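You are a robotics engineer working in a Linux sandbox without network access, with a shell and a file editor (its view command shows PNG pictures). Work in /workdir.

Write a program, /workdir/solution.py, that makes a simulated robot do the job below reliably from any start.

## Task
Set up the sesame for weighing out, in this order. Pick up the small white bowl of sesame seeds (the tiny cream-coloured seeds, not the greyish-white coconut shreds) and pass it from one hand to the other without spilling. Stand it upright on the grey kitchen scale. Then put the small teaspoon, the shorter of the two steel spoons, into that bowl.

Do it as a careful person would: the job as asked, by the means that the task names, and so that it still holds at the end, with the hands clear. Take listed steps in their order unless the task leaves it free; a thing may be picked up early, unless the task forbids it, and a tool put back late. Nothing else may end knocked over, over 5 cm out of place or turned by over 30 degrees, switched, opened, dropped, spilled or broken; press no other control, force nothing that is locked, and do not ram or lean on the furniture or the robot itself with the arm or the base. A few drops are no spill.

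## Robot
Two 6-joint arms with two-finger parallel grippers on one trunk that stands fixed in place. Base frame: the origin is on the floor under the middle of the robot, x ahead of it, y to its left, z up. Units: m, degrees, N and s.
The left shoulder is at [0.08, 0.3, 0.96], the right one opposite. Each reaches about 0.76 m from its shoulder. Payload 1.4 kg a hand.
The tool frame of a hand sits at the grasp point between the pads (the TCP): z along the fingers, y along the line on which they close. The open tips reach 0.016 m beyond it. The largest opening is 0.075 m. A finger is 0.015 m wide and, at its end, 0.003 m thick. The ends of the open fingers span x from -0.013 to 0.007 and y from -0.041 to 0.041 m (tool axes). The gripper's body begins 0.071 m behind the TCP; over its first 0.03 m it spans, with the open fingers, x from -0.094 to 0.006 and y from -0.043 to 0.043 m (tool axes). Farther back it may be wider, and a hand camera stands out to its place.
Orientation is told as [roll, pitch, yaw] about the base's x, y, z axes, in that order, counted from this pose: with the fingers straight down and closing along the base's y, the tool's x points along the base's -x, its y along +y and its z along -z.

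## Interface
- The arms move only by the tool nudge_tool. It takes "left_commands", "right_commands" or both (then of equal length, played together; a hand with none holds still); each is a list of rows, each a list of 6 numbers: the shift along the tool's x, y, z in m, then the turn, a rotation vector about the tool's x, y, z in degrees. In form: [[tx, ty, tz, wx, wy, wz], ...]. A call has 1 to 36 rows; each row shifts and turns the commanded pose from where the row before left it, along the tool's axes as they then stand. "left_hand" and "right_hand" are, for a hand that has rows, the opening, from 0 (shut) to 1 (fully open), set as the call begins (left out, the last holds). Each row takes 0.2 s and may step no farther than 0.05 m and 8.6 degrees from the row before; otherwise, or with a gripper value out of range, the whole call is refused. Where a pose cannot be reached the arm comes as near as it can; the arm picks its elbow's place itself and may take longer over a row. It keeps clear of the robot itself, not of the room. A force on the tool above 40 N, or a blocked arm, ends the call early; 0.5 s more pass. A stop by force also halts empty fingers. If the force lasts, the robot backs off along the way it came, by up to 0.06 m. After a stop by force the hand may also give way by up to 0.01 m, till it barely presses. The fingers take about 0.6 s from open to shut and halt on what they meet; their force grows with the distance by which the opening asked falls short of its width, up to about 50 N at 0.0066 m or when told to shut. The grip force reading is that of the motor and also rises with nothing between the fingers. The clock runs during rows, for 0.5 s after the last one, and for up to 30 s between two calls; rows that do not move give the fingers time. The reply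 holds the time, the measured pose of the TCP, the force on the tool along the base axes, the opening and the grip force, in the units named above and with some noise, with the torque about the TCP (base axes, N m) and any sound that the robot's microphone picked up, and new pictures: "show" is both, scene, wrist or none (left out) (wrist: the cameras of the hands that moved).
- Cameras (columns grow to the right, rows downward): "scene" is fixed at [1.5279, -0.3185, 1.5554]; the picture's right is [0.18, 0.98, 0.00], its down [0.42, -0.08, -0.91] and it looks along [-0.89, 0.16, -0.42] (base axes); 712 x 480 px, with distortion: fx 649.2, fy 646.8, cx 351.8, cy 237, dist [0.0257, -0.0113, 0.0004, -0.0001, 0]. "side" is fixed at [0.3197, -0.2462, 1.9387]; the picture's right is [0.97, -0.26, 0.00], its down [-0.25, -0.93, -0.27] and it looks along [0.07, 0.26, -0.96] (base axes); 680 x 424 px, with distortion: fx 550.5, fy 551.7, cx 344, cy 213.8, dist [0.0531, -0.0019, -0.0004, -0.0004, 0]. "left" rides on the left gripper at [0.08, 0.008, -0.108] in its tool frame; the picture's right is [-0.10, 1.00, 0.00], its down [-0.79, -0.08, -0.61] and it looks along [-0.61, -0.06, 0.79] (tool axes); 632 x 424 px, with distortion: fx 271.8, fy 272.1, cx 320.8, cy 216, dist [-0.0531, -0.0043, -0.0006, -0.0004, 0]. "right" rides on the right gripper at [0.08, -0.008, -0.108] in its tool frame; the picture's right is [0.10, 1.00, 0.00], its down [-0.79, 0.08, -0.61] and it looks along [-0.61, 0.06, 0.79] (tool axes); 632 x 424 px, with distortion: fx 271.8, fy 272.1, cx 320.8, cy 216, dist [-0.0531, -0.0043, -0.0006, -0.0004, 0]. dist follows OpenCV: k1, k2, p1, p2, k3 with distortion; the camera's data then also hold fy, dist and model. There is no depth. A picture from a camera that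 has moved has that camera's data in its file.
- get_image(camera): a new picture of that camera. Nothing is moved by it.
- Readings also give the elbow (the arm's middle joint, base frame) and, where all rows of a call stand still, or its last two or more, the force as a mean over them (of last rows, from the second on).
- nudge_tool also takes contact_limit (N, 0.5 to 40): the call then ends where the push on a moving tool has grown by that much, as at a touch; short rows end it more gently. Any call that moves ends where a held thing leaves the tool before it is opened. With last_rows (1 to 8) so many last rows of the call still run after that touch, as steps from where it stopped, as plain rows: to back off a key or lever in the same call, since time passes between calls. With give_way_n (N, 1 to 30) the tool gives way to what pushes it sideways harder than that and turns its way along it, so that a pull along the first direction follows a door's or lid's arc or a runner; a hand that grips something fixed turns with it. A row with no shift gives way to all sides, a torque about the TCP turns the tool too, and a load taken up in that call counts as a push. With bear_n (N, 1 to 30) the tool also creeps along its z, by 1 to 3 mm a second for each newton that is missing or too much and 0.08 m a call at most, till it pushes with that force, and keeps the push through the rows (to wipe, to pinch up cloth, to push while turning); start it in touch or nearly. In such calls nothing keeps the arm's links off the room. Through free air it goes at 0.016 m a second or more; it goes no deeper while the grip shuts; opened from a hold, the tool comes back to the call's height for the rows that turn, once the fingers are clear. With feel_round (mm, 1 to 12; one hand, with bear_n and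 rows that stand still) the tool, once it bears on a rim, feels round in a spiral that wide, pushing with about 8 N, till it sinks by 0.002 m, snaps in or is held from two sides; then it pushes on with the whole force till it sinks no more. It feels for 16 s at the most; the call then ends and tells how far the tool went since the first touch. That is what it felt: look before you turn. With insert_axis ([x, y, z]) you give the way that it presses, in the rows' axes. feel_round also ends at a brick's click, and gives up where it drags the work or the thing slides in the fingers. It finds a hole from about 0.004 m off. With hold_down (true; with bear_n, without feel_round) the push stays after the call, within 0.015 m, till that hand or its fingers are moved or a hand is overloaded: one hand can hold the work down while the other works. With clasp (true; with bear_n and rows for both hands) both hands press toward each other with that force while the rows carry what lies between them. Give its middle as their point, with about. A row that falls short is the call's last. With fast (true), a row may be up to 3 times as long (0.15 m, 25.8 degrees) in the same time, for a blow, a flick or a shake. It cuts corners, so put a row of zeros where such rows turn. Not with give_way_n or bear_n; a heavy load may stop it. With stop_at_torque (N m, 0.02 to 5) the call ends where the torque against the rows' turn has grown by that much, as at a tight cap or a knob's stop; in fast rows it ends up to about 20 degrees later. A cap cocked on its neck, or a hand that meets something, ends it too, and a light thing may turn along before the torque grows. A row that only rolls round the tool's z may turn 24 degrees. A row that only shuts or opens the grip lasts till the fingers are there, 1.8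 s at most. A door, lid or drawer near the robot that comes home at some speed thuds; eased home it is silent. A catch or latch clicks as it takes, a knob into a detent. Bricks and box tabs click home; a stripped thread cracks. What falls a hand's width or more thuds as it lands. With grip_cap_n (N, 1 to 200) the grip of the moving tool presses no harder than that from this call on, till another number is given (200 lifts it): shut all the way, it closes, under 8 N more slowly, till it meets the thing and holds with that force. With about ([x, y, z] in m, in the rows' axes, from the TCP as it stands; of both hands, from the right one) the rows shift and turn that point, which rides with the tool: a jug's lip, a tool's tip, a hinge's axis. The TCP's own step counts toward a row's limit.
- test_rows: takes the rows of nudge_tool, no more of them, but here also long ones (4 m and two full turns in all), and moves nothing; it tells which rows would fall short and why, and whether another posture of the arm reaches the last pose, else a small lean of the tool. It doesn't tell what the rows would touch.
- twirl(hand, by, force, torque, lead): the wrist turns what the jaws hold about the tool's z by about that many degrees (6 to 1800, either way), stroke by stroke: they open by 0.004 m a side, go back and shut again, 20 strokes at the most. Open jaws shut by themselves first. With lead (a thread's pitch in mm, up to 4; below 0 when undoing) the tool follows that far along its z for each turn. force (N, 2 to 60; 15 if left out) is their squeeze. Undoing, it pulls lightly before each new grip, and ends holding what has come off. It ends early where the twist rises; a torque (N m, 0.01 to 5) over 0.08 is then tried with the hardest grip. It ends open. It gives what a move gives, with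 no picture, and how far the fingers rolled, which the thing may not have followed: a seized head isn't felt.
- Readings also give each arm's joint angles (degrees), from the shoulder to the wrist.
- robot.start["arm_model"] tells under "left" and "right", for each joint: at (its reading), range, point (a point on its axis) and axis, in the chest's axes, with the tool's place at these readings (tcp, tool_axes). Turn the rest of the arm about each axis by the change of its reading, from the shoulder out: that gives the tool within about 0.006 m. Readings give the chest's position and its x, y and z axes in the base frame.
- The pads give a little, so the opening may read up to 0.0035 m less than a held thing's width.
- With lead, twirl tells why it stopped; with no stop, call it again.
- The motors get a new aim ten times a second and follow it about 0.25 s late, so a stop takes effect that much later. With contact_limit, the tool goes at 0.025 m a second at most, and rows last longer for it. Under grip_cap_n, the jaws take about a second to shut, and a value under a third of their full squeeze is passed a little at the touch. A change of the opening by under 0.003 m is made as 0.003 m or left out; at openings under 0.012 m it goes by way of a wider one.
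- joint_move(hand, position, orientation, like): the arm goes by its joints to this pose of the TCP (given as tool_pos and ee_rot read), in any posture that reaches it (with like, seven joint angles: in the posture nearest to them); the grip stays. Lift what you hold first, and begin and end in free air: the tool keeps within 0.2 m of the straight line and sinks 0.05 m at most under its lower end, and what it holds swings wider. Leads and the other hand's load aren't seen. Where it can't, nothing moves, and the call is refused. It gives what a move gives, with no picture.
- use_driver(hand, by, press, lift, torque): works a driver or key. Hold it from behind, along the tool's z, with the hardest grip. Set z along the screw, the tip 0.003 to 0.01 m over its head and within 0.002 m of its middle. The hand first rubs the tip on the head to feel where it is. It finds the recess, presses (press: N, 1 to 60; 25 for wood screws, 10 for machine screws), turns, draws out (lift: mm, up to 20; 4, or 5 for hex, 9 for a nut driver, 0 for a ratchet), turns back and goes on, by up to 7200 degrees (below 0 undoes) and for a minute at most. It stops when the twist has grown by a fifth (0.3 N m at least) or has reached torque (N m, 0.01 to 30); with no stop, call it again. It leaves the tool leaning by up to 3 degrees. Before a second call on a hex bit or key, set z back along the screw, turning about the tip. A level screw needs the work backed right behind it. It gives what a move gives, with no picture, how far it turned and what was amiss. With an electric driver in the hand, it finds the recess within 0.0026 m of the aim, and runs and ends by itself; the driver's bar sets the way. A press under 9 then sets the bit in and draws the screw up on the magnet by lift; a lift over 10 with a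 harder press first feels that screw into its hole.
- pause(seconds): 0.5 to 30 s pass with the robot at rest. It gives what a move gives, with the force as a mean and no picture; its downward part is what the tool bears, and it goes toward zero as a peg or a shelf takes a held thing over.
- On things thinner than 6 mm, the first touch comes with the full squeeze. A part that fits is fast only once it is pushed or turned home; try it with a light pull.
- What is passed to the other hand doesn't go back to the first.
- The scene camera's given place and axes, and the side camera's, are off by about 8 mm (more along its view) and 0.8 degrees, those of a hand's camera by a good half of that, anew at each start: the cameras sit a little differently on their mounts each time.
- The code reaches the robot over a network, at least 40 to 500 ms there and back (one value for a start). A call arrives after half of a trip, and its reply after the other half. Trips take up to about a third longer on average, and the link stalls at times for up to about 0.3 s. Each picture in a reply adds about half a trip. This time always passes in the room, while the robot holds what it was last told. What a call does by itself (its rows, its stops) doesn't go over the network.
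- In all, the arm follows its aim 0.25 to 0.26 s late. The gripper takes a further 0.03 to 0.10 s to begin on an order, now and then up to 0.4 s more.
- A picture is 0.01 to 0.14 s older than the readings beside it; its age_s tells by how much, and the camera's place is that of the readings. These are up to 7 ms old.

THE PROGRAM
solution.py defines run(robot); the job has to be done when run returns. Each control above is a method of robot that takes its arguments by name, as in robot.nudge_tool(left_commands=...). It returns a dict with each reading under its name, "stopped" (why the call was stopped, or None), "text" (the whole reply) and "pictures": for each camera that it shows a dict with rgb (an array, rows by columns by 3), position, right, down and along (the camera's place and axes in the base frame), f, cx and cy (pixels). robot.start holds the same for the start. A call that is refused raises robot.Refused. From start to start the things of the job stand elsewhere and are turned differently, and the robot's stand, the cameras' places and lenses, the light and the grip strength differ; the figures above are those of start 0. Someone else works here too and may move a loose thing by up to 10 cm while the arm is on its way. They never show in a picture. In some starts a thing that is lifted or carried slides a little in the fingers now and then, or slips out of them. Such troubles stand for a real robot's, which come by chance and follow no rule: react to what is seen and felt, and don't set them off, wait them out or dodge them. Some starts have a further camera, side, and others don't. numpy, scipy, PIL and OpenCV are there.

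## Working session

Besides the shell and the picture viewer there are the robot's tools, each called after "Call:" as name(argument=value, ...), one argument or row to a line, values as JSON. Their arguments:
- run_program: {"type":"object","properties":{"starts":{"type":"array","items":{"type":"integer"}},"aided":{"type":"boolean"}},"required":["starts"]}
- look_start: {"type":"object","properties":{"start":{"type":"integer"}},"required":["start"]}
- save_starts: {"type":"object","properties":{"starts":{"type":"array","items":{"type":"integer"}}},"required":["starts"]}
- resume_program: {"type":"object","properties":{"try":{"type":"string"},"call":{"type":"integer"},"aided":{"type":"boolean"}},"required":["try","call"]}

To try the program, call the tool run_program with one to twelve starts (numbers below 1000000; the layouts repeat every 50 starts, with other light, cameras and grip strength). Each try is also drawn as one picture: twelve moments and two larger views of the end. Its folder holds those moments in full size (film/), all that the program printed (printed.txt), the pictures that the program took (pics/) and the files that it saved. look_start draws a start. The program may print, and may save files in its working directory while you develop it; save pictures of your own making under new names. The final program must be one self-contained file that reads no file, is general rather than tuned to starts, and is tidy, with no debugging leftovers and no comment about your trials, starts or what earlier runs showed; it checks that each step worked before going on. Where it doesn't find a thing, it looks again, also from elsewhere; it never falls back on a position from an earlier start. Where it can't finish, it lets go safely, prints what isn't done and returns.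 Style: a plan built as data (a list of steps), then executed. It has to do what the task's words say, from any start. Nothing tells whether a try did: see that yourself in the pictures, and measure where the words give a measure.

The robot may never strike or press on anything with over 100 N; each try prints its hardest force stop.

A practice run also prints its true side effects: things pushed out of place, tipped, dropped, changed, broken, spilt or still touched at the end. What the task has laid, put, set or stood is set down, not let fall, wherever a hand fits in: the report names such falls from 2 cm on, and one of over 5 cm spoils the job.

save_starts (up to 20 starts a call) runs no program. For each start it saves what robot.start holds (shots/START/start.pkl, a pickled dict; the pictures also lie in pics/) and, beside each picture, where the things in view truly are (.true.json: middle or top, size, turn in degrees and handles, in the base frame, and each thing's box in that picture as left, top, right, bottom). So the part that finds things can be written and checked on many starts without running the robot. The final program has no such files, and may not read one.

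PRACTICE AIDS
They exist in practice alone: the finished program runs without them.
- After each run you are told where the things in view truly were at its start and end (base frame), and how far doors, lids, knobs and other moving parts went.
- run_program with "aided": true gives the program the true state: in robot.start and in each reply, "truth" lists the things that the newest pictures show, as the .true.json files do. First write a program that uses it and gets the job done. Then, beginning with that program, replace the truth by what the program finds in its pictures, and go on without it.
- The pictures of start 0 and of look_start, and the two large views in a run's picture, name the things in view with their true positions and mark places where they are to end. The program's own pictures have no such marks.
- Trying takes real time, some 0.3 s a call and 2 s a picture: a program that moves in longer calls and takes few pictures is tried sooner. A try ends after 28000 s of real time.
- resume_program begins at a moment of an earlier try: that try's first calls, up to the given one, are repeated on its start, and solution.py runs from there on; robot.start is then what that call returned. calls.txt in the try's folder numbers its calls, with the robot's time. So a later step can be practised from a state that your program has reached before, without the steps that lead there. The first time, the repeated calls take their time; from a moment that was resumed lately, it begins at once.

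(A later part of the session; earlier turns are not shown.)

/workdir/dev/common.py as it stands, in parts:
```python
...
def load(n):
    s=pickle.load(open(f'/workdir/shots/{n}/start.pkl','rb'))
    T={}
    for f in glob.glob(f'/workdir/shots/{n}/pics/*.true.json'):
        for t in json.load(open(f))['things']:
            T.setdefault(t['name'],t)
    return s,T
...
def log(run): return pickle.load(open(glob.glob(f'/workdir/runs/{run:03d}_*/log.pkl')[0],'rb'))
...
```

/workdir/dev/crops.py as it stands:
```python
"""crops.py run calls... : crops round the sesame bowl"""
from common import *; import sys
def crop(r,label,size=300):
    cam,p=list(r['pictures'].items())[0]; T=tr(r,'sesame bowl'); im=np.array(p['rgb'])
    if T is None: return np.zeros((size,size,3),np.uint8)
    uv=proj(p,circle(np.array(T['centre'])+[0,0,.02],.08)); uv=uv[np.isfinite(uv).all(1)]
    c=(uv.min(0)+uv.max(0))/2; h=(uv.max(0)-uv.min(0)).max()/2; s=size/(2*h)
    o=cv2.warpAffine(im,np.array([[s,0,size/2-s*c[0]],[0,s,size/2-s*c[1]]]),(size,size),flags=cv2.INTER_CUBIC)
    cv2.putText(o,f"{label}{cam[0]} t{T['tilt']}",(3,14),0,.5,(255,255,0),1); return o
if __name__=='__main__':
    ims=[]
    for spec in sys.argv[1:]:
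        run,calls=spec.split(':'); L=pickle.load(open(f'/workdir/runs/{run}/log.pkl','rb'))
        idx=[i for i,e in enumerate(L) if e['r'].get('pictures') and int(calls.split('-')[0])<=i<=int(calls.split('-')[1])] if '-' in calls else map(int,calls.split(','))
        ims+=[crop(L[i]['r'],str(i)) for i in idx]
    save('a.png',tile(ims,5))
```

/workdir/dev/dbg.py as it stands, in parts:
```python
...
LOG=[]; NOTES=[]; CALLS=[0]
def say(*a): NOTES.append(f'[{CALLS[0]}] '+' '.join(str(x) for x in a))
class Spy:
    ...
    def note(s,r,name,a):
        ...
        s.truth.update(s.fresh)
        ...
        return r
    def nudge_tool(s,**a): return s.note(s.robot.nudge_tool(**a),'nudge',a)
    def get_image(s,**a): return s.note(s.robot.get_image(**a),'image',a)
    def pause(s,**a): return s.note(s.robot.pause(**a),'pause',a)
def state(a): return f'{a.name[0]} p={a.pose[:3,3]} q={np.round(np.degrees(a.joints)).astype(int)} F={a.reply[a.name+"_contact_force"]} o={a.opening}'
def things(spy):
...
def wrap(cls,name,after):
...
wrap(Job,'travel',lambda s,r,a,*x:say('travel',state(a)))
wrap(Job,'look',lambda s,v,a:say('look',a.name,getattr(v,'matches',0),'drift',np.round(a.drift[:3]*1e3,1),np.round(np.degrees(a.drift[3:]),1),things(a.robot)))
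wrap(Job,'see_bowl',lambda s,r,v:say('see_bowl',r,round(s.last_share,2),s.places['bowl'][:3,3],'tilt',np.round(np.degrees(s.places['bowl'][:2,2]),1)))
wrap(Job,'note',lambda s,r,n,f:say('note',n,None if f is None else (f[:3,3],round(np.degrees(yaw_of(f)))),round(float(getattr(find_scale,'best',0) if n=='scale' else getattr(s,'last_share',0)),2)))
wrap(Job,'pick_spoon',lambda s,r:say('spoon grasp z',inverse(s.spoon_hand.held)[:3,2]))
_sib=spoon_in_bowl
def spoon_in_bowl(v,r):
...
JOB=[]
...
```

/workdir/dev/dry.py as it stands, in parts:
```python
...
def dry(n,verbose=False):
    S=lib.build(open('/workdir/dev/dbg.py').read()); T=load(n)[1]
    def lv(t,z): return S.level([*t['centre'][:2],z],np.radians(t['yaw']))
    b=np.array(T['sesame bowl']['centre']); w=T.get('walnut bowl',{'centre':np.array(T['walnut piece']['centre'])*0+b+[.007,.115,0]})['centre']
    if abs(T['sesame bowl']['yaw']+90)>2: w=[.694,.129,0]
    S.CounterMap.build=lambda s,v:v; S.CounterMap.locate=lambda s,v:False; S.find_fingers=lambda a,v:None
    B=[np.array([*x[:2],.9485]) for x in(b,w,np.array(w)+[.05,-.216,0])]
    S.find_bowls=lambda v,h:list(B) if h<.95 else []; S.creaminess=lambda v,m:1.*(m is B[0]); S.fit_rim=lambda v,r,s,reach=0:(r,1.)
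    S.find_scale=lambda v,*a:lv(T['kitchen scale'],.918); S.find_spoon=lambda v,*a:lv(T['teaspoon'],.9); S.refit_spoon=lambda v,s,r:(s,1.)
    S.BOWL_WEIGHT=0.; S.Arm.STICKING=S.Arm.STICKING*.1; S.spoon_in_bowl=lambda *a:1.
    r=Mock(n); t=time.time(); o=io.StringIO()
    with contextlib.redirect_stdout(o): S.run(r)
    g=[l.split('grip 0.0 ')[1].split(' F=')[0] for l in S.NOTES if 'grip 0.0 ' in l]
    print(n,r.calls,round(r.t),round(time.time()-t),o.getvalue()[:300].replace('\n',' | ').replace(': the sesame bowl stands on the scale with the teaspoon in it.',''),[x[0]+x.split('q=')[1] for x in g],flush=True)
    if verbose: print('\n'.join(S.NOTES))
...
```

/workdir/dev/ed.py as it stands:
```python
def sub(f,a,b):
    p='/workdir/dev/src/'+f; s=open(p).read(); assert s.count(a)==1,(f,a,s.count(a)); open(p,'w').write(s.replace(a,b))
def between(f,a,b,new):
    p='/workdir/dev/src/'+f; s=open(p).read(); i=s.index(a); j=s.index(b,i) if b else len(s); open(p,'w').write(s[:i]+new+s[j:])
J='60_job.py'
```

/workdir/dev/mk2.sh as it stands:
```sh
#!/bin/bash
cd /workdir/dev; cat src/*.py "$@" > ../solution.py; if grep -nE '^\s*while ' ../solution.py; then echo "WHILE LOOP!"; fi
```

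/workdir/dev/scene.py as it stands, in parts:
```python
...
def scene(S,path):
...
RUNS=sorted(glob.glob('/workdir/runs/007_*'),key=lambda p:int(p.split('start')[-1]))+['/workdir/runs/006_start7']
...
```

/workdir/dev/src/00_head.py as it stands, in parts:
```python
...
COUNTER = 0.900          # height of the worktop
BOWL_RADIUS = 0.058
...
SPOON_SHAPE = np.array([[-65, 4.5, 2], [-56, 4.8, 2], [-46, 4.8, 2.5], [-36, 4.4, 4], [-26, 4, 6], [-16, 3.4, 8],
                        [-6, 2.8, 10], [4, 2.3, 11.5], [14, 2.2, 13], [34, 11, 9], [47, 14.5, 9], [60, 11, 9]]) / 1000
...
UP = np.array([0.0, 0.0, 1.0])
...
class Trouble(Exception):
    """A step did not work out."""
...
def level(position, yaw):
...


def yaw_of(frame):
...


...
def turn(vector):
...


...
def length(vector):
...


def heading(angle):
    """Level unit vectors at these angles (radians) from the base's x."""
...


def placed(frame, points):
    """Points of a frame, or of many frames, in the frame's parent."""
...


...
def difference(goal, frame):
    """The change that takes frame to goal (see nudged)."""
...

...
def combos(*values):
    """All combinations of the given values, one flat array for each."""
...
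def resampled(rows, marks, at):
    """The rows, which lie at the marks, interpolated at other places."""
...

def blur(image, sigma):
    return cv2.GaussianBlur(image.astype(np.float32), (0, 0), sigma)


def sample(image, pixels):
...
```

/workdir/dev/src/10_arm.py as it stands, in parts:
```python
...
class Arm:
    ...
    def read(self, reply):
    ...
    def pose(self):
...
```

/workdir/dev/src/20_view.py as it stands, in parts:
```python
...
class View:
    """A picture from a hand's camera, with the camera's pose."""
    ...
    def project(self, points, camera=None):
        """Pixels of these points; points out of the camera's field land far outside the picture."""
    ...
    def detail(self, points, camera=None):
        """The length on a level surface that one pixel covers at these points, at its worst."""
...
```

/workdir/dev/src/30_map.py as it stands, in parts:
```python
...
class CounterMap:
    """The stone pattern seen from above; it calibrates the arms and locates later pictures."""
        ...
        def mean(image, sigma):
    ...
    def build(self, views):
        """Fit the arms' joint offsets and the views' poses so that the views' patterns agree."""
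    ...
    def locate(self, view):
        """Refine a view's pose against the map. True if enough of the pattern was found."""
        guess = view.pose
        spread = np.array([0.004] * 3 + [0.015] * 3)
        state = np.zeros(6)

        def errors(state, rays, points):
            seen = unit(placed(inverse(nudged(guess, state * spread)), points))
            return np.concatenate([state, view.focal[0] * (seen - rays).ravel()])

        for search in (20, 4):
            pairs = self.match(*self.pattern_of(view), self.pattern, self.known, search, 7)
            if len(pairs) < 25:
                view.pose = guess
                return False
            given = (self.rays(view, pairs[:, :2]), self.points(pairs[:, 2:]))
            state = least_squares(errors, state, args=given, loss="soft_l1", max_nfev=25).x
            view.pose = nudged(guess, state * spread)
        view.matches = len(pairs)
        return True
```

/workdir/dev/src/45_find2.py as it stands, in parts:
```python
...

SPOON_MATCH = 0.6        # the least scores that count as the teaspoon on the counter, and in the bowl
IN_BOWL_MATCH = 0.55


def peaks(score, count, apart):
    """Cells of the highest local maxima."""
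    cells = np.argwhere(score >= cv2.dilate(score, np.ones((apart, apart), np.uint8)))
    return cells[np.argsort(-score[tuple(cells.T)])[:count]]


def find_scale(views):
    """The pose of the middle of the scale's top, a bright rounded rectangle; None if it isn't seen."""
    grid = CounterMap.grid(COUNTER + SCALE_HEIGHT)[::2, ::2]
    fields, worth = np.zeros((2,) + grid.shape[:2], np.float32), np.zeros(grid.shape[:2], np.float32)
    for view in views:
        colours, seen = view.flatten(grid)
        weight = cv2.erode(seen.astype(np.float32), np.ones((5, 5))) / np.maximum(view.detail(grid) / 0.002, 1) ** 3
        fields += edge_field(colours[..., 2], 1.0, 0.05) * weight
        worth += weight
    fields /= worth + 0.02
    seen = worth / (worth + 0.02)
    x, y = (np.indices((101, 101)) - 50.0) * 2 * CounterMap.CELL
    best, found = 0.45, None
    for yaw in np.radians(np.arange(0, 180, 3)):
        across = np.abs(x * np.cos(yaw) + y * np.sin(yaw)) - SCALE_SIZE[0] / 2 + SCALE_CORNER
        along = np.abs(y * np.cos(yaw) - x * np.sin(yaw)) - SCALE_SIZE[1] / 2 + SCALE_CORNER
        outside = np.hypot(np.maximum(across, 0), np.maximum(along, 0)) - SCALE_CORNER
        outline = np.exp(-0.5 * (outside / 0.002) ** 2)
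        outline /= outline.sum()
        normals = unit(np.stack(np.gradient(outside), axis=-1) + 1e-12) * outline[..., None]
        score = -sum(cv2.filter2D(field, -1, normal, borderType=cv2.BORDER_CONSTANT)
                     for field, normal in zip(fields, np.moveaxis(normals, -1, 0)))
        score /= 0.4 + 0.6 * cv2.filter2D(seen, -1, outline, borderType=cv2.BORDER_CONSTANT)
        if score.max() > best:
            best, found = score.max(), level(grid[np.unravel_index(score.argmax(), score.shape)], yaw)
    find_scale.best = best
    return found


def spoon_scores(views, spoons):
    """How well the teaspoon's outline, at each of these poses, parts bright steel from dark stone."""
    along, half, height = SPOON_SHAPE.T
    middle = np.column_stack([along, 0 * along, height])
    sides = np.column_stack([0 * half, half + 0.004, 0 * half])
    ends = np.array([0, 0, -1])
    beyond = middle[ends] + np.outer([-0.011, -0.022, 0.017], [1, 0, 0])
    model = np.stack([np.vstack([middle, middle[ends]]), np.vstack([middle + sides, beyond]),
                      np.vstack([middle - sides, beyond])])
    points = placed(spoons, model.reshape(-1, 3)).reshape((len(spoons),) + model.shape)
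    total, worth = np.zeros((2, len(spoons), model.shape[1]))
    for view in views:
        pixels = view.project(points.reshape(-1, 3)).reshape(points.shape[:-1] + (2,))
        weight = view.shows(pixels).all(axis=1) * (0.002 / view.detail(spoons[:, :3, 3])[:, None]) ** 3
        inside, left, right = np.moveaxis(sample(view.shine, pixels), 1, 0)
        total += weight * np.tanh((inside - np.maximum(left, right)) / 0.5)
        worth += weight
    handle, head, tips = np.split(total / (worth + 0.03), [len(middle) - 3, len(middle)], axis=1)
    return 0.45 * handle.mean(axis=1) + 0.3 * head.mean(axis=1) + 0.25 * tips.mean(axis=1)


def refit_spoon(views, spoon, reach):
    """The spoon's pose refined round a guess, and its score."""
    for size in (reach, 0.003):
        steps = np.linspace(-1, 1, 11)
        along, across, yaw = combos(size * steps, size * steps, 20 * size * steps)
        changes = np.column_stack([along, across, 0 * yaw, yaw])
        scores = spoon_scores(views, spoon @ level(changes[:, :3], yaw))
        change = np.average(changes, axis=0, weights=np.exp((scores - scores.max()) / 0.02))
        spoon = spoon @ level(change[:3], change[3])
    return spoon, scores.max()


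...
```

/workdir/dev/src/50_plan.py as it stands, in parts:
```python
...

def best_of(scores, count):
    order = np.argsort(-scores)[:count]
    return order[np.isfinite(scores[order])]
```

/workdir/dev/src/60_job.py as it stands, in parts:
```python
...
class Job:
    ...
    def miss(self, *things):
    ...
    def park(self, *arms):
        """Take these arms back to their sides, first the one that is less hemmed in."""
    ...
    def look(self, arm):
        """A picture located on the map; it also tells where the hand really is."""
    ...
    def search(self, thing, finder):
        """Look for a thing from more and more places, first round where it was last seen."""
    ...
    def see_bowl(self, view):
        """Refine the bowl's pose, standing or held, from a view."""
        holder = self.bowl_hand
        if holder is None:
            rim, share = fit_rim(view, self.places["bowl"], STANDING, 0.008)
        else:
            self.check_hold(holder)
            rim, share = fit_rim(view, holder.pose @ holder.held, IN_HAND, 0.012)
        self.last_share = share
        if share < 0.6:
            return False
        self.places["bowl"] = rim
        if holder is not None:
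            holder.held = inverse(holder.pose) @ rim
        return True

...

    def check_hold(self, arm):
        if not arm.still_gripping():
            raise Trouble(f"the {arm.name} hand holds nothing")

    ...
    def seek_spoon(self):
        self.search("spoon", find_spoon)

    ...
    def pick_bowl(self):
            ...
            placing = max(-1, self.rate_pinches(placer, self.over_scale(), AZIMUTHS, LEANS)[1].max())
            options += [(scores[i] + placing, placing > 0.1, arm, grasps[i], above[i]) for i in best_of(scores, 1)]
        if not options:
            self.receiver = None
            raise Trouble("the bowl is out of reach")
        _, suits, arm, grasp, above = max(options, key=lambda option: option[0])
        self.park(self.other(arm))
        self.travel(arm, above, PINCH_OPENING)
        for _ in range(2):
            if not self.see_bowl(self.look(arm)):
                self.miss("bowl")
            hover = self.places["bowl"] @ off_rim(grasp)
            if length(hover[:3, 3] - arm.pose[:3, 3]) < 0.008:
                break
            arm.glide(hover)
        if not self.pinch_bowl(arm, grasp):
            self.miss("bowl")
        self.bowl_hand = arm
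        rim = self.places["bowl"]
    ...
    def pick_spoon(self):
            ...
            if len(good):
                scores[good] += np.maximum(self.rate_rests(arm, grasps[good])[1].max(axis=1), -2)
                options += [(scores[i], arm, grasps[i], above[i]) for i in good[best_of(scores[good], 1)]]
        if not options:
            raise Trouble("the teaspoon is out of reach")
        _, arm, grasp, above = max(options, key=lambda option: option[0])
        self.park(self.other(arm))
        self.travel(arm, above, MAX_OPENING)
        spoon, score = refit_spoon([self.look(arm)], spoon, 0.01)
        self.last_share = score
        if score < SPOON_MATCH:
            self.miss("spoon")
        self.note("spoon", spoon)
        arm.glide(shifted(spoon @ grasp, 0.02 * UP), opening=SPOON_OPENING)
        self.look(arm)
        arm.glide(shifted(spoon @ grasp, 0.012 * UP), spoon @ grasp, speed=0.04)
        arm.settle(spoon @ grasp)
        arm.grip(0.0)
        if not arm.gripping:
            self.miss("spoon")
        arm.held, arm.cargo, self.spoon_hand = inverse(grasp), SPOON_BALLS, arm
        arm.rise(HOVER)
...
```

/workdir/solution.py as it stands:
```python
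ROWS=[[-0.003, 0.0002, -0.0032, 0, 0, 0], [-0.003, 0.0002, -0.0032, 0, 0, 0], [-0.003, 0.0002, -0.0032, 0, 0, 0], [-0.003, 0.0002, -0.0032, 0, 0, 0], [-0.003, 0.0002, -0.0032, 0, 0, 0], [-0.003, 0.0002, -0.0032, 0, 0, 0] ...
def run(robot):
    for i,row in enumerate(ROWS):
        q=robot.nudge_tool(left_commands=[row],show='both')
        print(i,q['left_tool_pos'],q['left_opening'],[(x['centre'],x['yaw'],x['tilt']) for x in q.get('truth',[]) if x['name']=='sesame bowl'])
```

View /workdir/view/a.png

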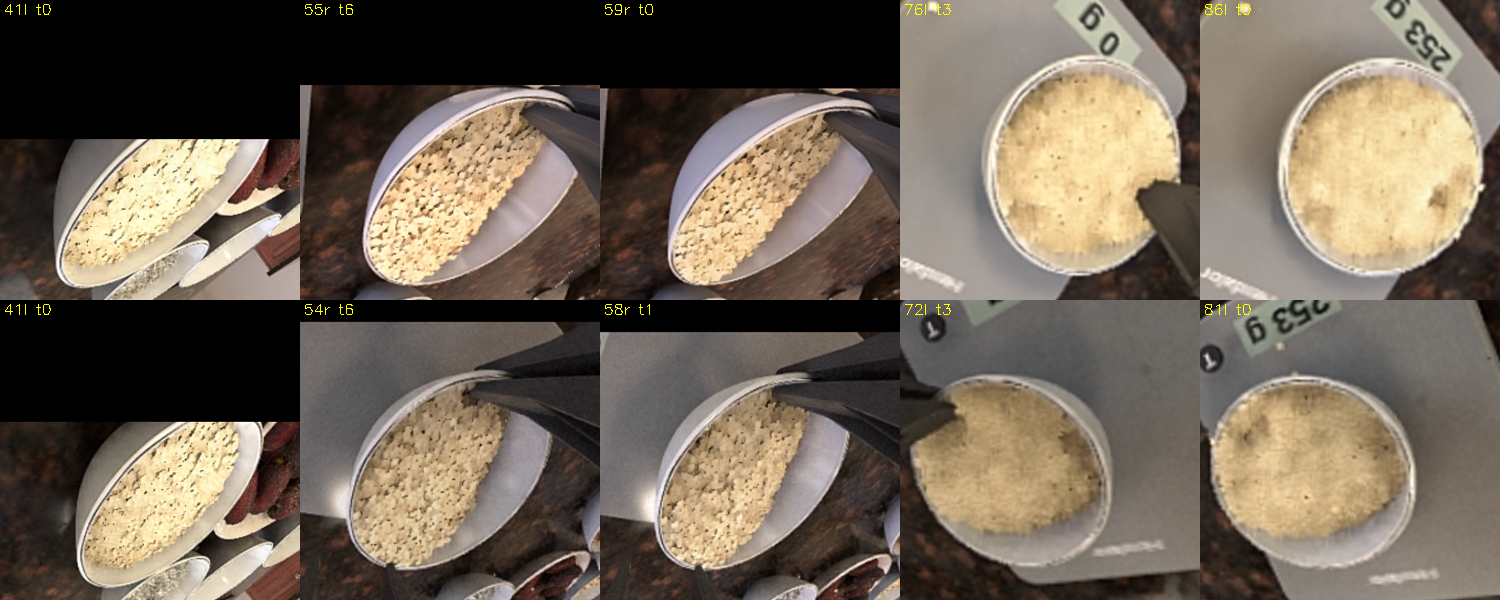

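```bash
cd /workdir/dev && cat > t25.py <<'EOF'
from common import *; import lib,time
S=lib.build(); D=pickle.load(open('inbowl.pkl','rb')); globals().update({k:v for k,v in S.__dict__.items() if not k.startswith('__') and k not in('load','save')})
def parts(view,rim):
    along=np.arange(-0.06,0.04,0.005)
    half,height=resampled(SPOON_SHAPE[:,1:],SPOON_SHAPE[:,0],along).T
    middle = np.column_stack([along, 0 * along, height])
    sides = np.column_stack([0 * half, half + 0.003, 0 * half])
    azimuth, swing, pitch, inward = combos(np.radians(np.arange(0, 360, 1.5)), np.radians(np.arange(-24, 25, 3)),
                                           np.radians([12, 18, 24, 30]), [0.012, 0.024])
    crossings = level(BOWL_RADIUS * heading(azimuth), azimuth + np.pi + swing)
    spoons = rim @ crossings @ pose(turn(np.outer(pitch, [0, 1, 0])), np.zeros(3))
    spoons = spoons @ pose(np.eye(3), np.outer(inward, [1, 0, 0]) - 0.005 * UP)
    pixels = view.project(placed(spoons, np.vstack([middle, middle + sides, middle - sides])))
    colours = np.stack([sample(np.log(blur(view.rgb[..., c], 0.6) + 25), pixels) for c in range(3)], axis=-1)
    inside, left, right = np.split(colours, 3, axis=1)
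    ridge = np.sqrt(np.maximum(((inside - left) * (inside - right)).mean(axis=-1), 0))
    dark=np.maximum(np.minimum(left,right)-inside,0)[...,0]
    shows=view.shows(pixels[:, :len(middle)]); s=along+inward[:,None]
    out=[]
    for k in (.25,.15):
        r=np.tanh(ridge/k)*shows; d=np.tanh(dark/k)*shows
        inn=(s>0.004)&(s<.042); ou=s<-.004
        a=(d*inn).sum(1)/inn.sum(1); b=(r*ou).sum(1)/ou.sum(1)
        out+=[r.mean(1).max(),a.max(),np.sqrt(a*b).max(),(.7*a+.3*b).max(),np.minimum(a,b).max()]
    return np.array(out)
R={True:[],False:[]}
for d in sorted(D,key=lambda d:not d['has']):
    v=S.View.__new__(S.View); v.__dict__.update(d); r=parts(v,d['rim']); R[bool(d['has'])].append(r); print(d['name'],d['has'],np.round(r,2))
print(np.round(np.min(R[True],0),2)); print(np.round(np.max(R[False],0),2))
EOF
python t25.py
```

```text
08_0:116 True [0.71 0.42 0.6  0.55 0.37 0.78 0.54 0.7  0.65 0.49]
8_10:126 True [0.62 0.78 0.55 0.64 0.51 0.76 0.93 0.71 0.8  0.67]
09_1:132 True [0.71 0.68 0.73 0.7  0.66 0.87 0.85 0.89 0.87 0.83]
09_2:159 True [0.65 0.79 0.62 0.67 0.56 0.78 0.92 0.76 0.79 0.7 ]
09_3:152 True [0.51 0.48 0.41 0.43 0.37 0.69 0.61 0.58 0.56 0.51]
09_3:158 True [0.58 0.59 0.54 0.54 0.54 0.76 0.78 0.74 0.73 0.73]
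09_4:112 True [0.89 0.87 0.92 0.89 0.86 0.97 0.98 0.98 0.98 0.97]
09_5:118 True [0.76 0.67 0.69 0.68 0.65 0.84 0.79 0.79 0.79 0.77]
09_6:111 True [0.57 0.3  0.46 0.43 0.29 0.72 0.43 0.58 0.53 0.43]
08_0:89 False [0.26 0.25 0.2  0.21 0.17 0.39 0.39 0.29 0.32 0.26]
8_10:89 False [0.35 0.24 0.26 0.24 0.2  0.46 0.37 0.34 0.32 0.29]
09_1:79 False [0.3  0.24 0.21 0.22 0.15 0.41 0.37 0.33 0.3  0.23]
09_2:103 False [0.33 0.28 0.27 0.25 0.23 0.46 0.43 0.4  0.37 0.34]
09_3:84 False [0.33 0.24 0.23 0.21 0.15 0.46 0.37 0.35 0.32 0.23]
09_4:81 False [0.45 0.26 0.31 0.28 0.25 0.57 0.37 0.43 0.39 0.36]
09_5:86 False [0.36 0.26 0.28 0.27 0.23 0.45 0.36 0.39 0.36 0.34]
09_6:82 False [0.31 0.16 0.24 0.24 0.16 0.42 0.25 0.32 0.31 0.24]
[0.51 0.3  0.41 0.43 0.29 0.69 0.43 0.58 0.53 0.43]
[0.45 0.28 0.31 0.28 0.25 0.57 0.43 0.43 0.39 0.36]
```

```bash
cd /workdir/dev && python - <<'EOF'
from ed import *
F='45_find2.py'
between(F,'SPOON_MATCH = 0.6','def peaks','''SPOON_FOUND = 0.7    # the least match that counts as the teaspoon; the long spoon stays below it
SPOON_STILL = 0.5    # the least where the teaspoon is known to have been
SPOON_IN_BOWL = 0.5


''')
between(F,'def spoon_scores','def refit_spoon','''def spoon_scores(view, spoons):
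    """How well the teaspoon's outline, at each of these poses, parts bright steel from dark stone."""
    along, half, height = SPOON_SHAPE.T
    middle = np.column_stack([along, 0 * along, height])
    sides = np.column_stack([0 * half, half + 0.004, 0 * half])
    ends = np.array([0, 0, -1])
    beyond = middle[ends] + np.outer([-0.011, -0.022, 0.017], [1, 0, 0])
    model = np.stack([np.vstack([middle, middle[ends]]), np.vstack([middle + sides, beyond]),
                      np.vstack([middle - sides, beyond])])
    pixels = view.project(placed(spoons, model.reshape(-1, 3))).reshape(len(spoons), 3, -1, 2)
    inside, left, right = np.moveaxis(sample(view.shine, pixels), 1, 0)
    contrast = np.tanh((inside - np.maximum(left, right)) / 0.5) * view.shows(pixels).all(axis=1)
    handle, head, tips = np.split(contrast, [len(middle) - 3, len(middle)], axis=1)
    trust = 1 / (1 + (view.detail(spoons[:, :3, 3]) / 0.0064) ** 3)
    return trust * (0.45 * handle.mean(axis=1) + 0.3 * head.mean(axis=1) + 0.25 * tips.mean(axis=1))


''')
between(F,'def refit_spoon',None,'''def refit_spoon(view, spoon):
    """The spoon's pose refined round a guess, and its score."""
    for size in (0.01, 0.003):
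        steps = np.linspace(-1, 1, 11)
        along, across, yaw = combos(size * steps, size * steps, 20 * size * steps)
        changes = np.column_stack([along, across, 0 * yaw, yaw])
        scores = spoon_scores(view, spoon @ level(changes[:, :3], yaw))
        change = np.average(changes, axis=0, weights=np.exp((scores - scores.max()) / 0.02))
        spoon = spoon @ level(change[:3], change[3])
    return spoon, scores.max()


def spoon_guesses(view):
    """Likely poses of the teaspoon: a bright blob for its head, and the best turn of the handle round that."""
    grid = CounterMap.grid(COUNTER + SPOON_SHAPE[-2, 2])
    pixels = view.project(grid)
    seen = view.shows(pixels) * np.minimum((0.0055 / view.detail(grid)) ** 3, 1)
    shine = sample(view.shine, pixels) * seen
    near, round_about = (blur(shine, sigma) / (blur(seen, sigma) + 1e-3) for sigma in (5, 12))
    heads = grid[tuple(peaks(seen * (near - round_about), 80, 9).T)] * [1, 1, 0] + COUNTER * UP
    index, yaw = combos(np.arange(len(heads)), np.radians(np.arange(0, 360, 3)))
    spoons = level(heads[index] - SPOON_SHAPE[-2, 0] * heading(yaw), yaw)
    scores = spoon_scores(view, spoons).reshape(len(heads), -1)
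    guesses = spoons.reshape(scores.shape + (4, 4))[np.arange(len(heads)), scores.argmax(axis=1)]
    return guesses[best_of(scores.max(axis=1), 6)]


def find_spoon(views):
    """The teaspoon's pose on the counter, its x toward the head; None if it isn't seen."""
    fits = [refit_spoon(view, guess) for view in views for guess in spoon_guesses(view)]
    spoon, score = max(fits, key=lambda fit: fit[1])
    return spoon if score > SPOON_FOUND else None


def spoon_in_bowl(view, rim):
    """How clearly a spoon runs from within the filling, where it is dark, out over the rim."""
    along = np.arange(-0.06, 0.04, 0.005)
    half, height = resampled(SPOON_SHAPE[:, 1:], SPOON_SHAPE[:, 0], along).T
    middle = np.column_stack([along, 0 * along, height])
    sides = np.column_stack([0 * half, half + 0.003, 0 * half])
    azimuth, swing, pitch, inward = combos(np.radians(np.arange(0, 360, 1.5)), np.radians(np.arange(-24, 25, 3)),
                                           np.radians([12, 18, 24, 30]), [0.012, 0.024])
    crossings = level(BOWL_RADIUS * heading(azimuth), azimuth + np.pi + swing)
    spoons = rim @ crossings @ pose(turn(np.outer(pitch, [0, 1, 0])), np.zeros(3))
    spoons = spoons @ pose(np.eye(3), np.outer(inward, [1, 0, 0]) - 0.005 * UP)
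    pixels = view.project(placed(spoons, np.vstack([middle, middle + sides, middle - sides])))
    colours = np.stack([sample(np.log(blur(view.rgb[..., c], 0.6) + 25), pixels) for c in range(3)], axis=-1)
    inside, left, right = np.split(colours, 3, axis=1)
    darker = np.maximum(np.minimum(left, right) - inside, 0)[..., 0]
    ridge = np.sqrt(np.maximum(((inside - left) * (inside - right)).mean(axis=-1), 0))
    shown, past_rim = view.shows(pixels[:, :len(middle)]), along + inward[:, None]
    neck = np.average(np.tanh(darker / 0.15) * shown, axis=1, weights=np.abs(past_rim - 0.023) < 0.019)
    handle = np.average(np.tanh(ridge / 0.15) * shown, axis=1, weights=past_rim < -0.004)
    return np.sqrt(neck * handle).max()


''')
sub(F,"best, found = 0.45, None","best, found = 0.5, None")
sub('50_plan.py','''

def best_of(scores, count):
    order = np.argsort(-scores)[:count]
    return order[np.isfinite(scores[order])]
''','')
sub('00_head.py','def blur(image','''def best_of(scores, count):
    """Indices of the highest scores, leaving out those of minus infinity."""
    order = np.argsort(-scores)[:count]
    return order[np.isfinite(scores[order])]


def blur(image''')
sub(J,'''        spoon, score = refit_spoon([self.look(arm)], spoon, 0.01)
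        self.last_share = score
        if score < SPOON_MATCH:
            self.miss("spoon")
        self.note("spoon", spoon)
''','''        spoon = self.see_spoon(self.look(arm))
''')
sub(J,'''    def check_hold(self, arm):''','''    def see_spoon(self, view):
        """Refine the teaspoon's pose from a close view; it must lie where it was."""
        spoon, score = refit_spoon(view, self.places["spoon"])
        found = find_spoon([view])
        if found is not None and length(difference(found, spoon) * [1, 1, 1, 0, 0, 0.05]) > 0.008:
            self.note("spoon", found)
            raise Trouble("the teaspoon has moved")
        if score < SPOON_STILL:
            self.miss("spoon")
        self.note("spoon", spoon)
        return spoon

    def check_hold(self, arm):''')
sub(J,'self.search("spoon", find_spoon)','self.search("spoon", lambda views: find_spoon(views[-1:]))')
sub(J,'''        for _ in range(2):
            self.park(*self.arms)
''','''        for _ in range(3):
            self.park(*self.arms)
''')
sub(J,'IN_BOWL_MATCH','SPOON_IN_BOWL')
sub(J,'        self.last_share = share\n','')
sub(F,'    find_scale.best = best\n','')
sub('30_map.py','        view.matches = len(pairs)\n','')
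s=open('dbg.py').read()
s=s.replace("getattr(v,'matches',0)","LAST.get('locate')").replace("round(s.last_share,2)","LAST.get('share')")
s=s.replace(",round(float(getattr(find_scale,'best',0) if n=='scale' else getattr(s,'last_share',0)),2)))","))")
s=s.replace("_sib=spoon_in_bowl","""LAST={}
wrap(CounterMap,'locate',lambda s,r,v:LAST.update(locate=r))
_fr=fit_rim
def fit_rim(*a):
    r=_fr(*a); LAST['share']=round(float(r[1]),2); return r
wrap(Job,'see_spoon',lambda s,r,v:say('see_spoon',round(float(refit_spoon(v,r)[1]),2)))
_sib=spoon_in_bowl""")
s=s.replace("def nudge_tool(s,**a): return s.note(s.robot.nudge_tool(**a),'nudge',a)","""def nudge_tool(s,**a):
        if TIMELINE and JOB and JOB[0].mapped and not JOB[0].standing and (JOB[0].bowl_hand or a.get('left_hand')==0 or a.get('right_hand')==0):
            r=s.note(s.robot.nudge_tool(**a,show='wrist'),'nudge',a); say('   truth',things(s)[:60]); return r
        return s.note(s.robot.nudge_tool(**a),'nudge',a)""").replace("LOG=[];","TIMELINE=True; LOG=[];")
open('dbg.py','w').write(s)
s=open('dry.py').read().replace("S.refit_spoon=lambda v,s,r:(s,1.)","S.refit_spoon=lambda v,s:(s,1.)").replace("S.BOWL_WEIGHT=0.;","S.TIMELINE=False; S.BOWL_WEIGHT=0.;")
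open('dry.py','w').write(s)
EOF
cat > t26.py <<'EOF'
from scene import *
S=lib.build()
for p in RUNS+sorted(glob.glob('/workdir/runs/009_*'))[4:]:
    arms,M,views,T=scene(S,p); t=time.time(); f=S.find_spoon(views)
    print(p[-10:],np.round((f[:2,3]-T['teaspoon']['centre'][:2])*1e3),round(np.degrees(S.yaw_of(f))-T['teaspoon']['yaw']),round(time.time()-t,1),S.find_scale(views) is not None)
EOF
(timeout 500 python t26.py > /tmp/t26.txt 2>&1 &) ; timeout 500 python dry.py 2 9 20 4; cat /tmp/t26.txt
```

```text
2 114 207 10 Done |  ['r[ 15  55  43  41 100  50]', 'l[ 47  37  68  53 107 -33]', 'r[16 29 73 56 71 23]', 'r[ 26  49  55  40  67 -47]']
9 235 338 21 Could not put the teaspoon into the bowl: the bowl is out of this hand's reach. | Could not pick up the teaspoon: the teaspoon has moved. | Could not put the teaspoon into the bowl: the bowl is out of this hand's reach. | Could not pick up the teaspoon: the teaspoon has moved. | Could not put the teaspoon i ['l[32 53 42 58 99 78]', 'r[16 29 73 56 71 23]', 'l[ 19  39  68  45  78 -21]', 'l[ 19  39  68  45  78 -21]', 'l[ 19  39  68  45  78 -21]', 'l[ 19  39  68  45  78 -21]', 'l[ 19  39  68  45  78 -21]', 'l[ 19  39  68  45  78 -21]']
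20 101 171 9 Done |  ['l[ 23  50  47  60 103  98]', 'r[23 34 66 56 74 30]', 'r[ 41  49  58  33  83 -26]']
4 101 172 9 Done |  ['l[ 18  54  43  48  74 -64]', 'r[16 29 73 56 71 23]', 'l[  8  33  76  54 100  30]']
007_start0 [-0. -6.] -1 2.2 True
007_start1 [0. 3.] 1 2.1 True
007_start2 [-9. -4.] 0 2.1 True
007_start3 [  1. -17.] 0 2.2 True
007_start4 [4. 9.] 0 2.1 True
007_start8 [ 5. -3.] 0 2.2 True
007_start9 [3. 5.] 3 2.2 True
07_start10 [ 6. -3.] 0 2.2 True
006_start7 [ 1. -8.] -1 2.2 True
009_start5 [-3. -4.] 1 2.2 True
009_start6 [-14.  10.] 2 2.0 True
```

```bash
cd /workdir && dev/mk2.sh dbg.py && python -c "import ast;ast.parse(open('solution.py').read())"
```

```text
(no output)
```

Call:
run_program(
  starts=[6,5,4,9],
  aided=true,
)

```text
start 6: the program ran to its end; ended at 316 s after 120 calls; force stops 0; side effects: none; picture: runs/015_start6/film.png
truly, at the start (base frame, m): sesame bowl middle [0.687, 0.014, 0.925], turned -90.0 degrees; kitchen scale middle [0.455, -0.115, 0.909], turned -121.0 degrees; teaspoon middle [0.546, 0.153, 0.907], turned -8.0 degrees; kitchen scale tare button middle [0.353, -0.117, 0.919], slid to -0.0 (shut 0.0, open 0.002); walnut piece middle [0.654, 0.136, 0.93], turned -79.0 degrees; walnut piece middle [0.674, 0.154, 0.929], turned -87.0 degrees; right island unit drawer middle [0.602, -0.55, 0.779], slid to 0.0 (shut 0.0, open 0.475); walnut piece middle [0.682, 0.169, 0.932], turned -64.0 degrees; walnut half middle [0.664, 0.119, 0.93], turned -99.0 degrees; walnut half middle [0.677, 0.133, 0.933], turned -91.0 degrees; hob power key middle [0.684, -0.46, 0.906], slid to -0.0 (shut 0.0, open 0.002); walnut piece middle [0.692, 0.166, 0.925], turned -88.0 degrees; walnut piece middle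 [0.693, 0.156, 0.927], turned -65.0 degrees; walnut piece middle [0.672, 0.099, 0.927], turned -66.0 degrees; walnut bowl middle [0.694, 0.129, 0.925], turned -90.0 degrees; hob minus key middle [0.684, -0.5, 0.906], slid to -0.0 (shut 0.0, open 0.002)
truly, at the end (base frame, m): sesame bowl middle [0.453, -0.116, 0.943], turned -144.0 degrees; kitchen scale middle [0.455, -0.115, 0.909], turned -121.0 degrees; teaspoon middle [0.413, -0.118, 0.966], turned -3.0 degrees; kitchen scale tare button middle [0.353, -0.117, 0.919], slid to -0.0 (shut 0.0, open 0.002); hob power key middle [0.684, -0.46, 0.906], slid to -0.0 (shut 0.0, open 0.002); hob minus key middle [0.684, -0.5, 0.906], slid to -0.0 (shut 0.0, open 0.002); walnut piece middle [0.654, 0.136, 0.93], turned -79.0 degrees; hob plus key middle [0.684, -0.54, 0.906], slid to -0.0 (shut 0.0, open 0.002); walnut piece middle [0.682, 0.169, 0.932], turned -64.0 degrees; walnut piece middle [0.674, 0.154, 0.929], turned -87.0 degrees; walnut piece middle [0.692, 0.166, 0.925], turned -88.0 degrees; walnut half middle [0.677, 0.133, 0.933], turned -91.0 degrees; walnut piece middle [0.693, 0.156, 0.927], turned -65.0 degrees; walnut half middle [0.664, 0.119, 0.93], turned -99.0 degrees; walnut piece middle [0.712, 0.165, 0.928], turned -44.0 degrees; walnut piece middle [0.708, 0.155, 0.927], turned -91.0 degrees
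truly, parts that move: kitchen scale tare button slides from 0 (shut) to 2 (open) mm: -0 at the start, -0 to -0 on the way, -0 at the end; right island unit drawer slides from 0 (shut) to 475 (open) mm: 0 at the start, 0 to 0 on the way, 0 at the end; hob power key slides from 0 (shut) to 2 (open) mm: -0 at the start, -0 to -0 on the way, -0 at the end; hob minus key slides from 0 (shut) to 2 (open) mm: -0 at the start, -0 to -0 on the way, -0 at the end; hob plus key slides from 0 (shut) to 2 (open) mm: -0 at the start, -0 to -0 on the way, -0 at the end; hob one zone key slides from 0 (shut) to 2 (open) mm: -0 at the start, -0 to -0 on the way, -0 at the end
Could not pick up the teaspoon: the spoon is not where it was.
Done: the sesame bowl stands on the scale with the teaspoon in it.

start 5: the program ran to its end; ended at 325 s after 138 calls; force stops 0; side effects: none; picture: runs/015_start5/film.png
truly, at the start (base frame, m): sesame bowl middle [0.687, 0.014, 0.925], turned -90.0 degrees; kitchen scale middle [0.463, -0.092, 0.909], turned 97.0 degrees; teaspoon middle [0.446, 0.129, 0.907], turned -95.0 degrees; kitchen scale tare button middle [0.542, -0.027, 0.919], slid to -0.0 (shut 0.0, open 0.002); walnut piece middle [0.654, 0.136, 0.93], turned -79.0 degrees; walnut piece middle [0.66, 0.137, 0.926], turned -87.0 degrees; walnut piece middle [0.674, 0.154, 0.929], turned -87.0 degrees; walnut piece middle [0.682, 0.169, 0.932], turned -64.0 degrees; right island unit drawer middle [0.602, -0.55, 0.779], slid to 0.0 (shut 0.0, open 0.475); walnut half middle [0.664, 0.119, 0.93], turned -99.0 degrees; walnut half middle [0.677, 0.133, 0.933], turned -91.0 degrees; hob power key middle [0.684, -0.46, 0.906], slid to -0.0 (shut 0.0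, open 0.002); walnut piece middle [0.692, 0.166, 0.925], turned -88.0 degrees; walnut piece middle [0.693, 0.156, 0.927], turned -65.0 degrees; walnut piece middle [0.672, 0.099, 0.927], turned -66.0 degrees; walnut bowl middle [0.694, 0.129, 0.925], turned -90.0 degrees
truly, at the end (base frame, m): sesame bowl middle [0.463, -0.093, 0.943], turned -146.0 degrees; kitchen scale middle [0.463, -0.092, 0.909], turned 97.0 degrees; teaspoon middle [0.486, -0.07, 0.965], turned -135.0 degrees; hob power key middle [0.684, -0.46, 0.906], slid to -0.0 (shut 0.0, open 0.002); hob minus key middle [0.684, -0.5, 0.906], slid to -0.0 (shut 0.0, open 0.002); hob plus key middle [0.684, -0.54, 0.906], slid to -0.0 (shut 0.0, open 0.002); walnut piece middle [0.654, 0.136, 0.93], turned -79.0 degrees; walnut piece middle [0.682, 0.169, 0.932], turned -64.0 degrees; walnut piece middle [0.674, 0.154, 0.929], turned -87.0 degrees; walnut piece middle [0.66, 0.137, 0.926], turned -87.0 degrees; walnut piece middle [0.692, 0.166, 0.925], turned -88.0 degrees; walnut half middle [0.677, 0.133, 0.933], turned -91.0 degrees; hob one zone key middle [0.684, -0.6, 0.906], slid to -0.0 (shut 0.0, open 0.002); walnut half middle [0.664, 0.119, 0.93], turned -99.0 degrees; walnut piece middle [0.693, 0.156, 0.927], turned -65.0 degrees; kitchen scale tare button middle [0.542, -0.027, 0.919], slid to -0.0 (shut 0.0, open 0.002)
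truly, parts that move: kitchen scale tare button slides from 0 (shut) to 2 (open) mm: -0 at the start, -0 to -0 on the way, -0 at the end; right island unit drawer slides from 0 (shut) to 475 (open) mm: 0 at the start, 0 to 0 on the way, 0 at the end; hob power key slides from 0 (shut) to 2 (open) mm: -0 at the start, -0 to -0 on the way, -0 at the end; hob minus key slides from 0 (shut) to 2 (open) mm: -0 at the start, -0 to -0 on the way, -0 at the end; hob plus key slides from 0 (shut) to 2 (open) mm: -0 at the start, -0 to -0 on the way, -0 at the end; hob one zone key slides from 0 (shut) to 2 (open) mm: -0 at the start, -0 to -0 on the way, -0 at the end
Could not pick up the bowl: the bowl is not where it was.
Could not pick up the bowl: the bowl is not where it was.
Done: the sesame bowl stands on the scale with the teaspoon in it.

start 4: the program ran to its end; ended at 308 s after 112 calls; force stops 0; side effects: none; picture: runs/015_start4/film.png
truly, at the start (base frame, m): sesame bowl middle [0.687, 0.114, 0.925], turned -90.0 degrees; kitchen scale middle [0.456, -0.065, 0.909], turned -40.0 degrees; teaspoon middle [0.486, 0.236, 0.907], turned -156.0 degrees; kitchen scale tare button middle [0.443, -0.166, 0.919], slid to -0.0 (shut 0.0, open 0.002); right island unit drawer middle [0.602, -0.45, 0.779], slid to 0.0 (shut 0.0, open 0.475); walnut piece middle [0.654, 0.236, 0.93], turned -79.0 degrees; walnut half middle [0.664, 0.219, 0.93], turned -99.0 degrees; walnut piece middle [0.674, 0.254, 0.929], turned -87.0 degrees; walnut half middle [0.677, 0.233, 0.933], turned -91.0 degrees; walnut piece middle [0.682, 0.269, 0.932], turned -64.0 degrees; walnut piece middle [0.672, 0.199, 0.927], turned -66.0 degrees; hob power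 key middle [0.684, -0.36, 0.906], slid to -0.0 (shut 0.0, open 0.002); walnut piece middle [0.693, 0.256, 0.927], turned -65.0 degrees; walnut piece middle [0.692, 0.266, 0.925], turned -88.0 degrees; walnut piece middle [0.682, 0.194, 0.926], turned -89.0 degrees; walnut half middle [0.687, 0.21, 0.932], turned -99.0 degrees
truly, at the end (base frame, m): sesame bowl middle [0.456, -0.069, 0.943], turned -127.0 degrees; kitchen scale middle [0.456, -0.065, 0.909], turned -40.0 degrees; teaspoon middle [0.48, -0.098, 0.966], turned 129.0 degrees; kitchen scale tare button middle [0.443, -0.166, 0.919], slid to -0.0 (shut 0.0, open 0.002); walnut piece middle [0.654, 0.236, 0.93], turned -79.0 degrees; walnut piece middle [0.674, 0.254, 0.929], turned -87.0 degrees; walnut piece middle [0.682, 0.269, 0.932], turned -64.0 degrees; walnut half middle [0.664, 0.219, 0.93], turned -99.0 degrees; walnut half middle [0.677, 0.233, 0.933], turned -91.0 degrees; walnut piece middle [0.692, 0.266, 0.925], turned -88.0 degrees; walnut piece middle [0.693, 0.256, 0.927], turned -65.0 degrees; hob minus key middle [0.684, -0.4, 0.906], slid to -0.0 (shut 0.0, open 0.002); hob power key middle [0.684, -0.36, 0.906], slid to -0.0 (shut 0.0, open 0.002); hob plus key middle [0.684, -0.44, 0.906], slid to -0.0 (shut 0.0, open 0.002); walnut piece middle [0.672, 0.199, 0.927], turned -66.0 degrees; walnut half middle [0.687, 0.21, 0.932], turned -99.0 degrees
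truly, parts that move: kitchen scale tare button slides from 0 (shut) to 2 (open) mm: -0 at the start, -0 to -0 on the way, -0 at the end; right island unit drawer slides from 0 (shut) to 475 (open) mm: 0 at the start, 0 to 0 on the way, 0 at the end; hob power key slides from 0 (shut) to 2 (open) mm: -0 at the start, -0 to -0 on the way, -0 at the end; hob minus key slides from 0 (shut) to 2 (open) mm: -0 at the start, -0 to -0 on the way, -0 at the end; hob plus key slides from 0 (shut) to 2 (open) mm: -0 at the start, -0 to -0 on the way, -0 at the end; hob one zone key slides from 0 (shut) to 2 (open) mm: -0 at the start, -0 to -0 on the way, -0 at the end; hob two zone key slides from 0 (shut) to 2 (open) mm: -0 at the start, -0 to -0 on the way, -0 at the end
Done: the sesame bowl stands on the scale with the teaspoon in it.

start 9: the program ran to its end; ended at 374 s after 138 calls; force stops 0; side effects: none; picture: runs/015_start9/film.png
truly, at the start (base frame, m): sesame bowl middle [0.59, -0.051, 0.925], turned -60.0 degrees; kitchen scale middle [0.547, -0.241, 0.909], turned 87.0 degrees; teaspoon middle [0.558, 0.1, 0.907], turned -43.0 degrees; kitchen scale tare button middle [0.636, -0.191, 0.919], slid to -0.0 (shut 0.0, open 0.002); walnut piece middle [0.654, 0.136, 0.93], turned -79.0 degrees; walnut piece middle [0.674, 0.154, 0.929], turned -87.0 degrees; right island unit drawer middle [0.602, -0.55, 0.779], slid to 0.0 (shut 0.0, open 0.475); walnut piece middle [0.682, 0.169, 0.932], turned -64.0 degrees; walnut half middle [0.664, 0.119, 0.93], turned -99.0 degrees; walnut half middle [0.677, 0.133, 0.933], turned -91.0 degrees; hob power key middle [0.684, -0.46, 0.906], slid to -0.0 (shut 0.0, open 0.002); walnut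 piece middle [0.692, 0.166, 0.925], turned -88.0 degrees; walnut piece middle [0.693, 0.156, 0.927], turned -65.0 degrees; walnut piece middle [0.672, 0.099, 0.927], turned -66.0 degrees; walnut bowl middle [0.694, 0.129, 0.925], turned -90.0 degrees; hob minus key middle [0.684, -0.5, 0.906], slid to -0.0 (shut 0.0, open 0.002)
truly, at the end (base frame, m): sesame bowl middle [0.551, -0.251, 0.943], turned -131.0 degrees; kitchen scale middle [0.547, -0.241, 0.909], turned 87.0 degrees; teaspoon middle [0.525, -0.216, 0.966], turned -55.0 degrees; kitchen scale tare button middle [0.636, -0.191, 0.919], slid to -0.0 (shut 0.0, open 0.002); hob power key middle [0.684, -0.46, 0.906], slid to -0.0 (shut 0.0, open 0.002); hob minus key middle [0.684, -0.5, 0.906], slid to -0.0 (shut 0.0, open 0.002); walnut piece middle [0.654, 0.136, 0.93], turned -79.0 degrees; hob plus key middle [0.684, -0.54, 0.906], slid to -0.0 (shut 0.0, open 0.002); walnut piece middle [0.682, 0.169, 0.932], turned -64.0 degrees; walnut piece middle [0.674, 0.154, 0.929], turned -87.0 degrees; walnut piece middle [0.692, 0.166, 0.925], turned -88.0 degrees; walnut half middle [0.677, 0.133, 0.933], turned -91.0 degrees; walnut half middle [0.664, 0.119, 0.93], turned -99.0 degrees; walnut piece middle [0.693, 0.156, 0.927], turned -65.0 degrees; walnut piece middle [0.712, 0.165, 0.928], turned -44.0 degrees; hob one zone key middle [0.684, -0.6, 0.906], slid to -0.0 (shut 0.0, open 0.002)
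truly, parts that move: kitchen scale tare button slides from 0 (shut) to 2 (open) mm: -0 at the start, -0 to -0 on the way, -0 at the end; right island unit drawer slides from 0 (shut) to 475 (open) mm: 0 at the start, 0 to 0 on the way, 0 at the end; hob power key slides from 0 (shut) to 2 (open) mm: -0 at the start, -0 to -0 on the way, -0 at the end; hob minus key slides from 0 (shut) to 2 (open) mm: -0 at the start, -0 to -0 on the way, -0 at the end; hob plus key slides from 0 (shut) to 2 (open) mm: -0 at the start, -0 to -0 on the way, -0 at the end; hob one zone key slides from 0 (shut) to 2 (open) mm: -0 at the start, -0 to -0 on the way, -0 at the end; hob two zone key slides from 0 (shut) to 2 (open) mm: -0 at the start, -0 to -0 on the way, -0 at the end; hob three zone key slides from 0 (shut) to 2 (open) mm: -0 at the start, -0 to -0 on the way, -0 at the end
Could not put the teaspoon into the bowl: the bowl is out of this hand's reach.
Done: the sesame bowl stands on the scale with the teaspoon in it.
```

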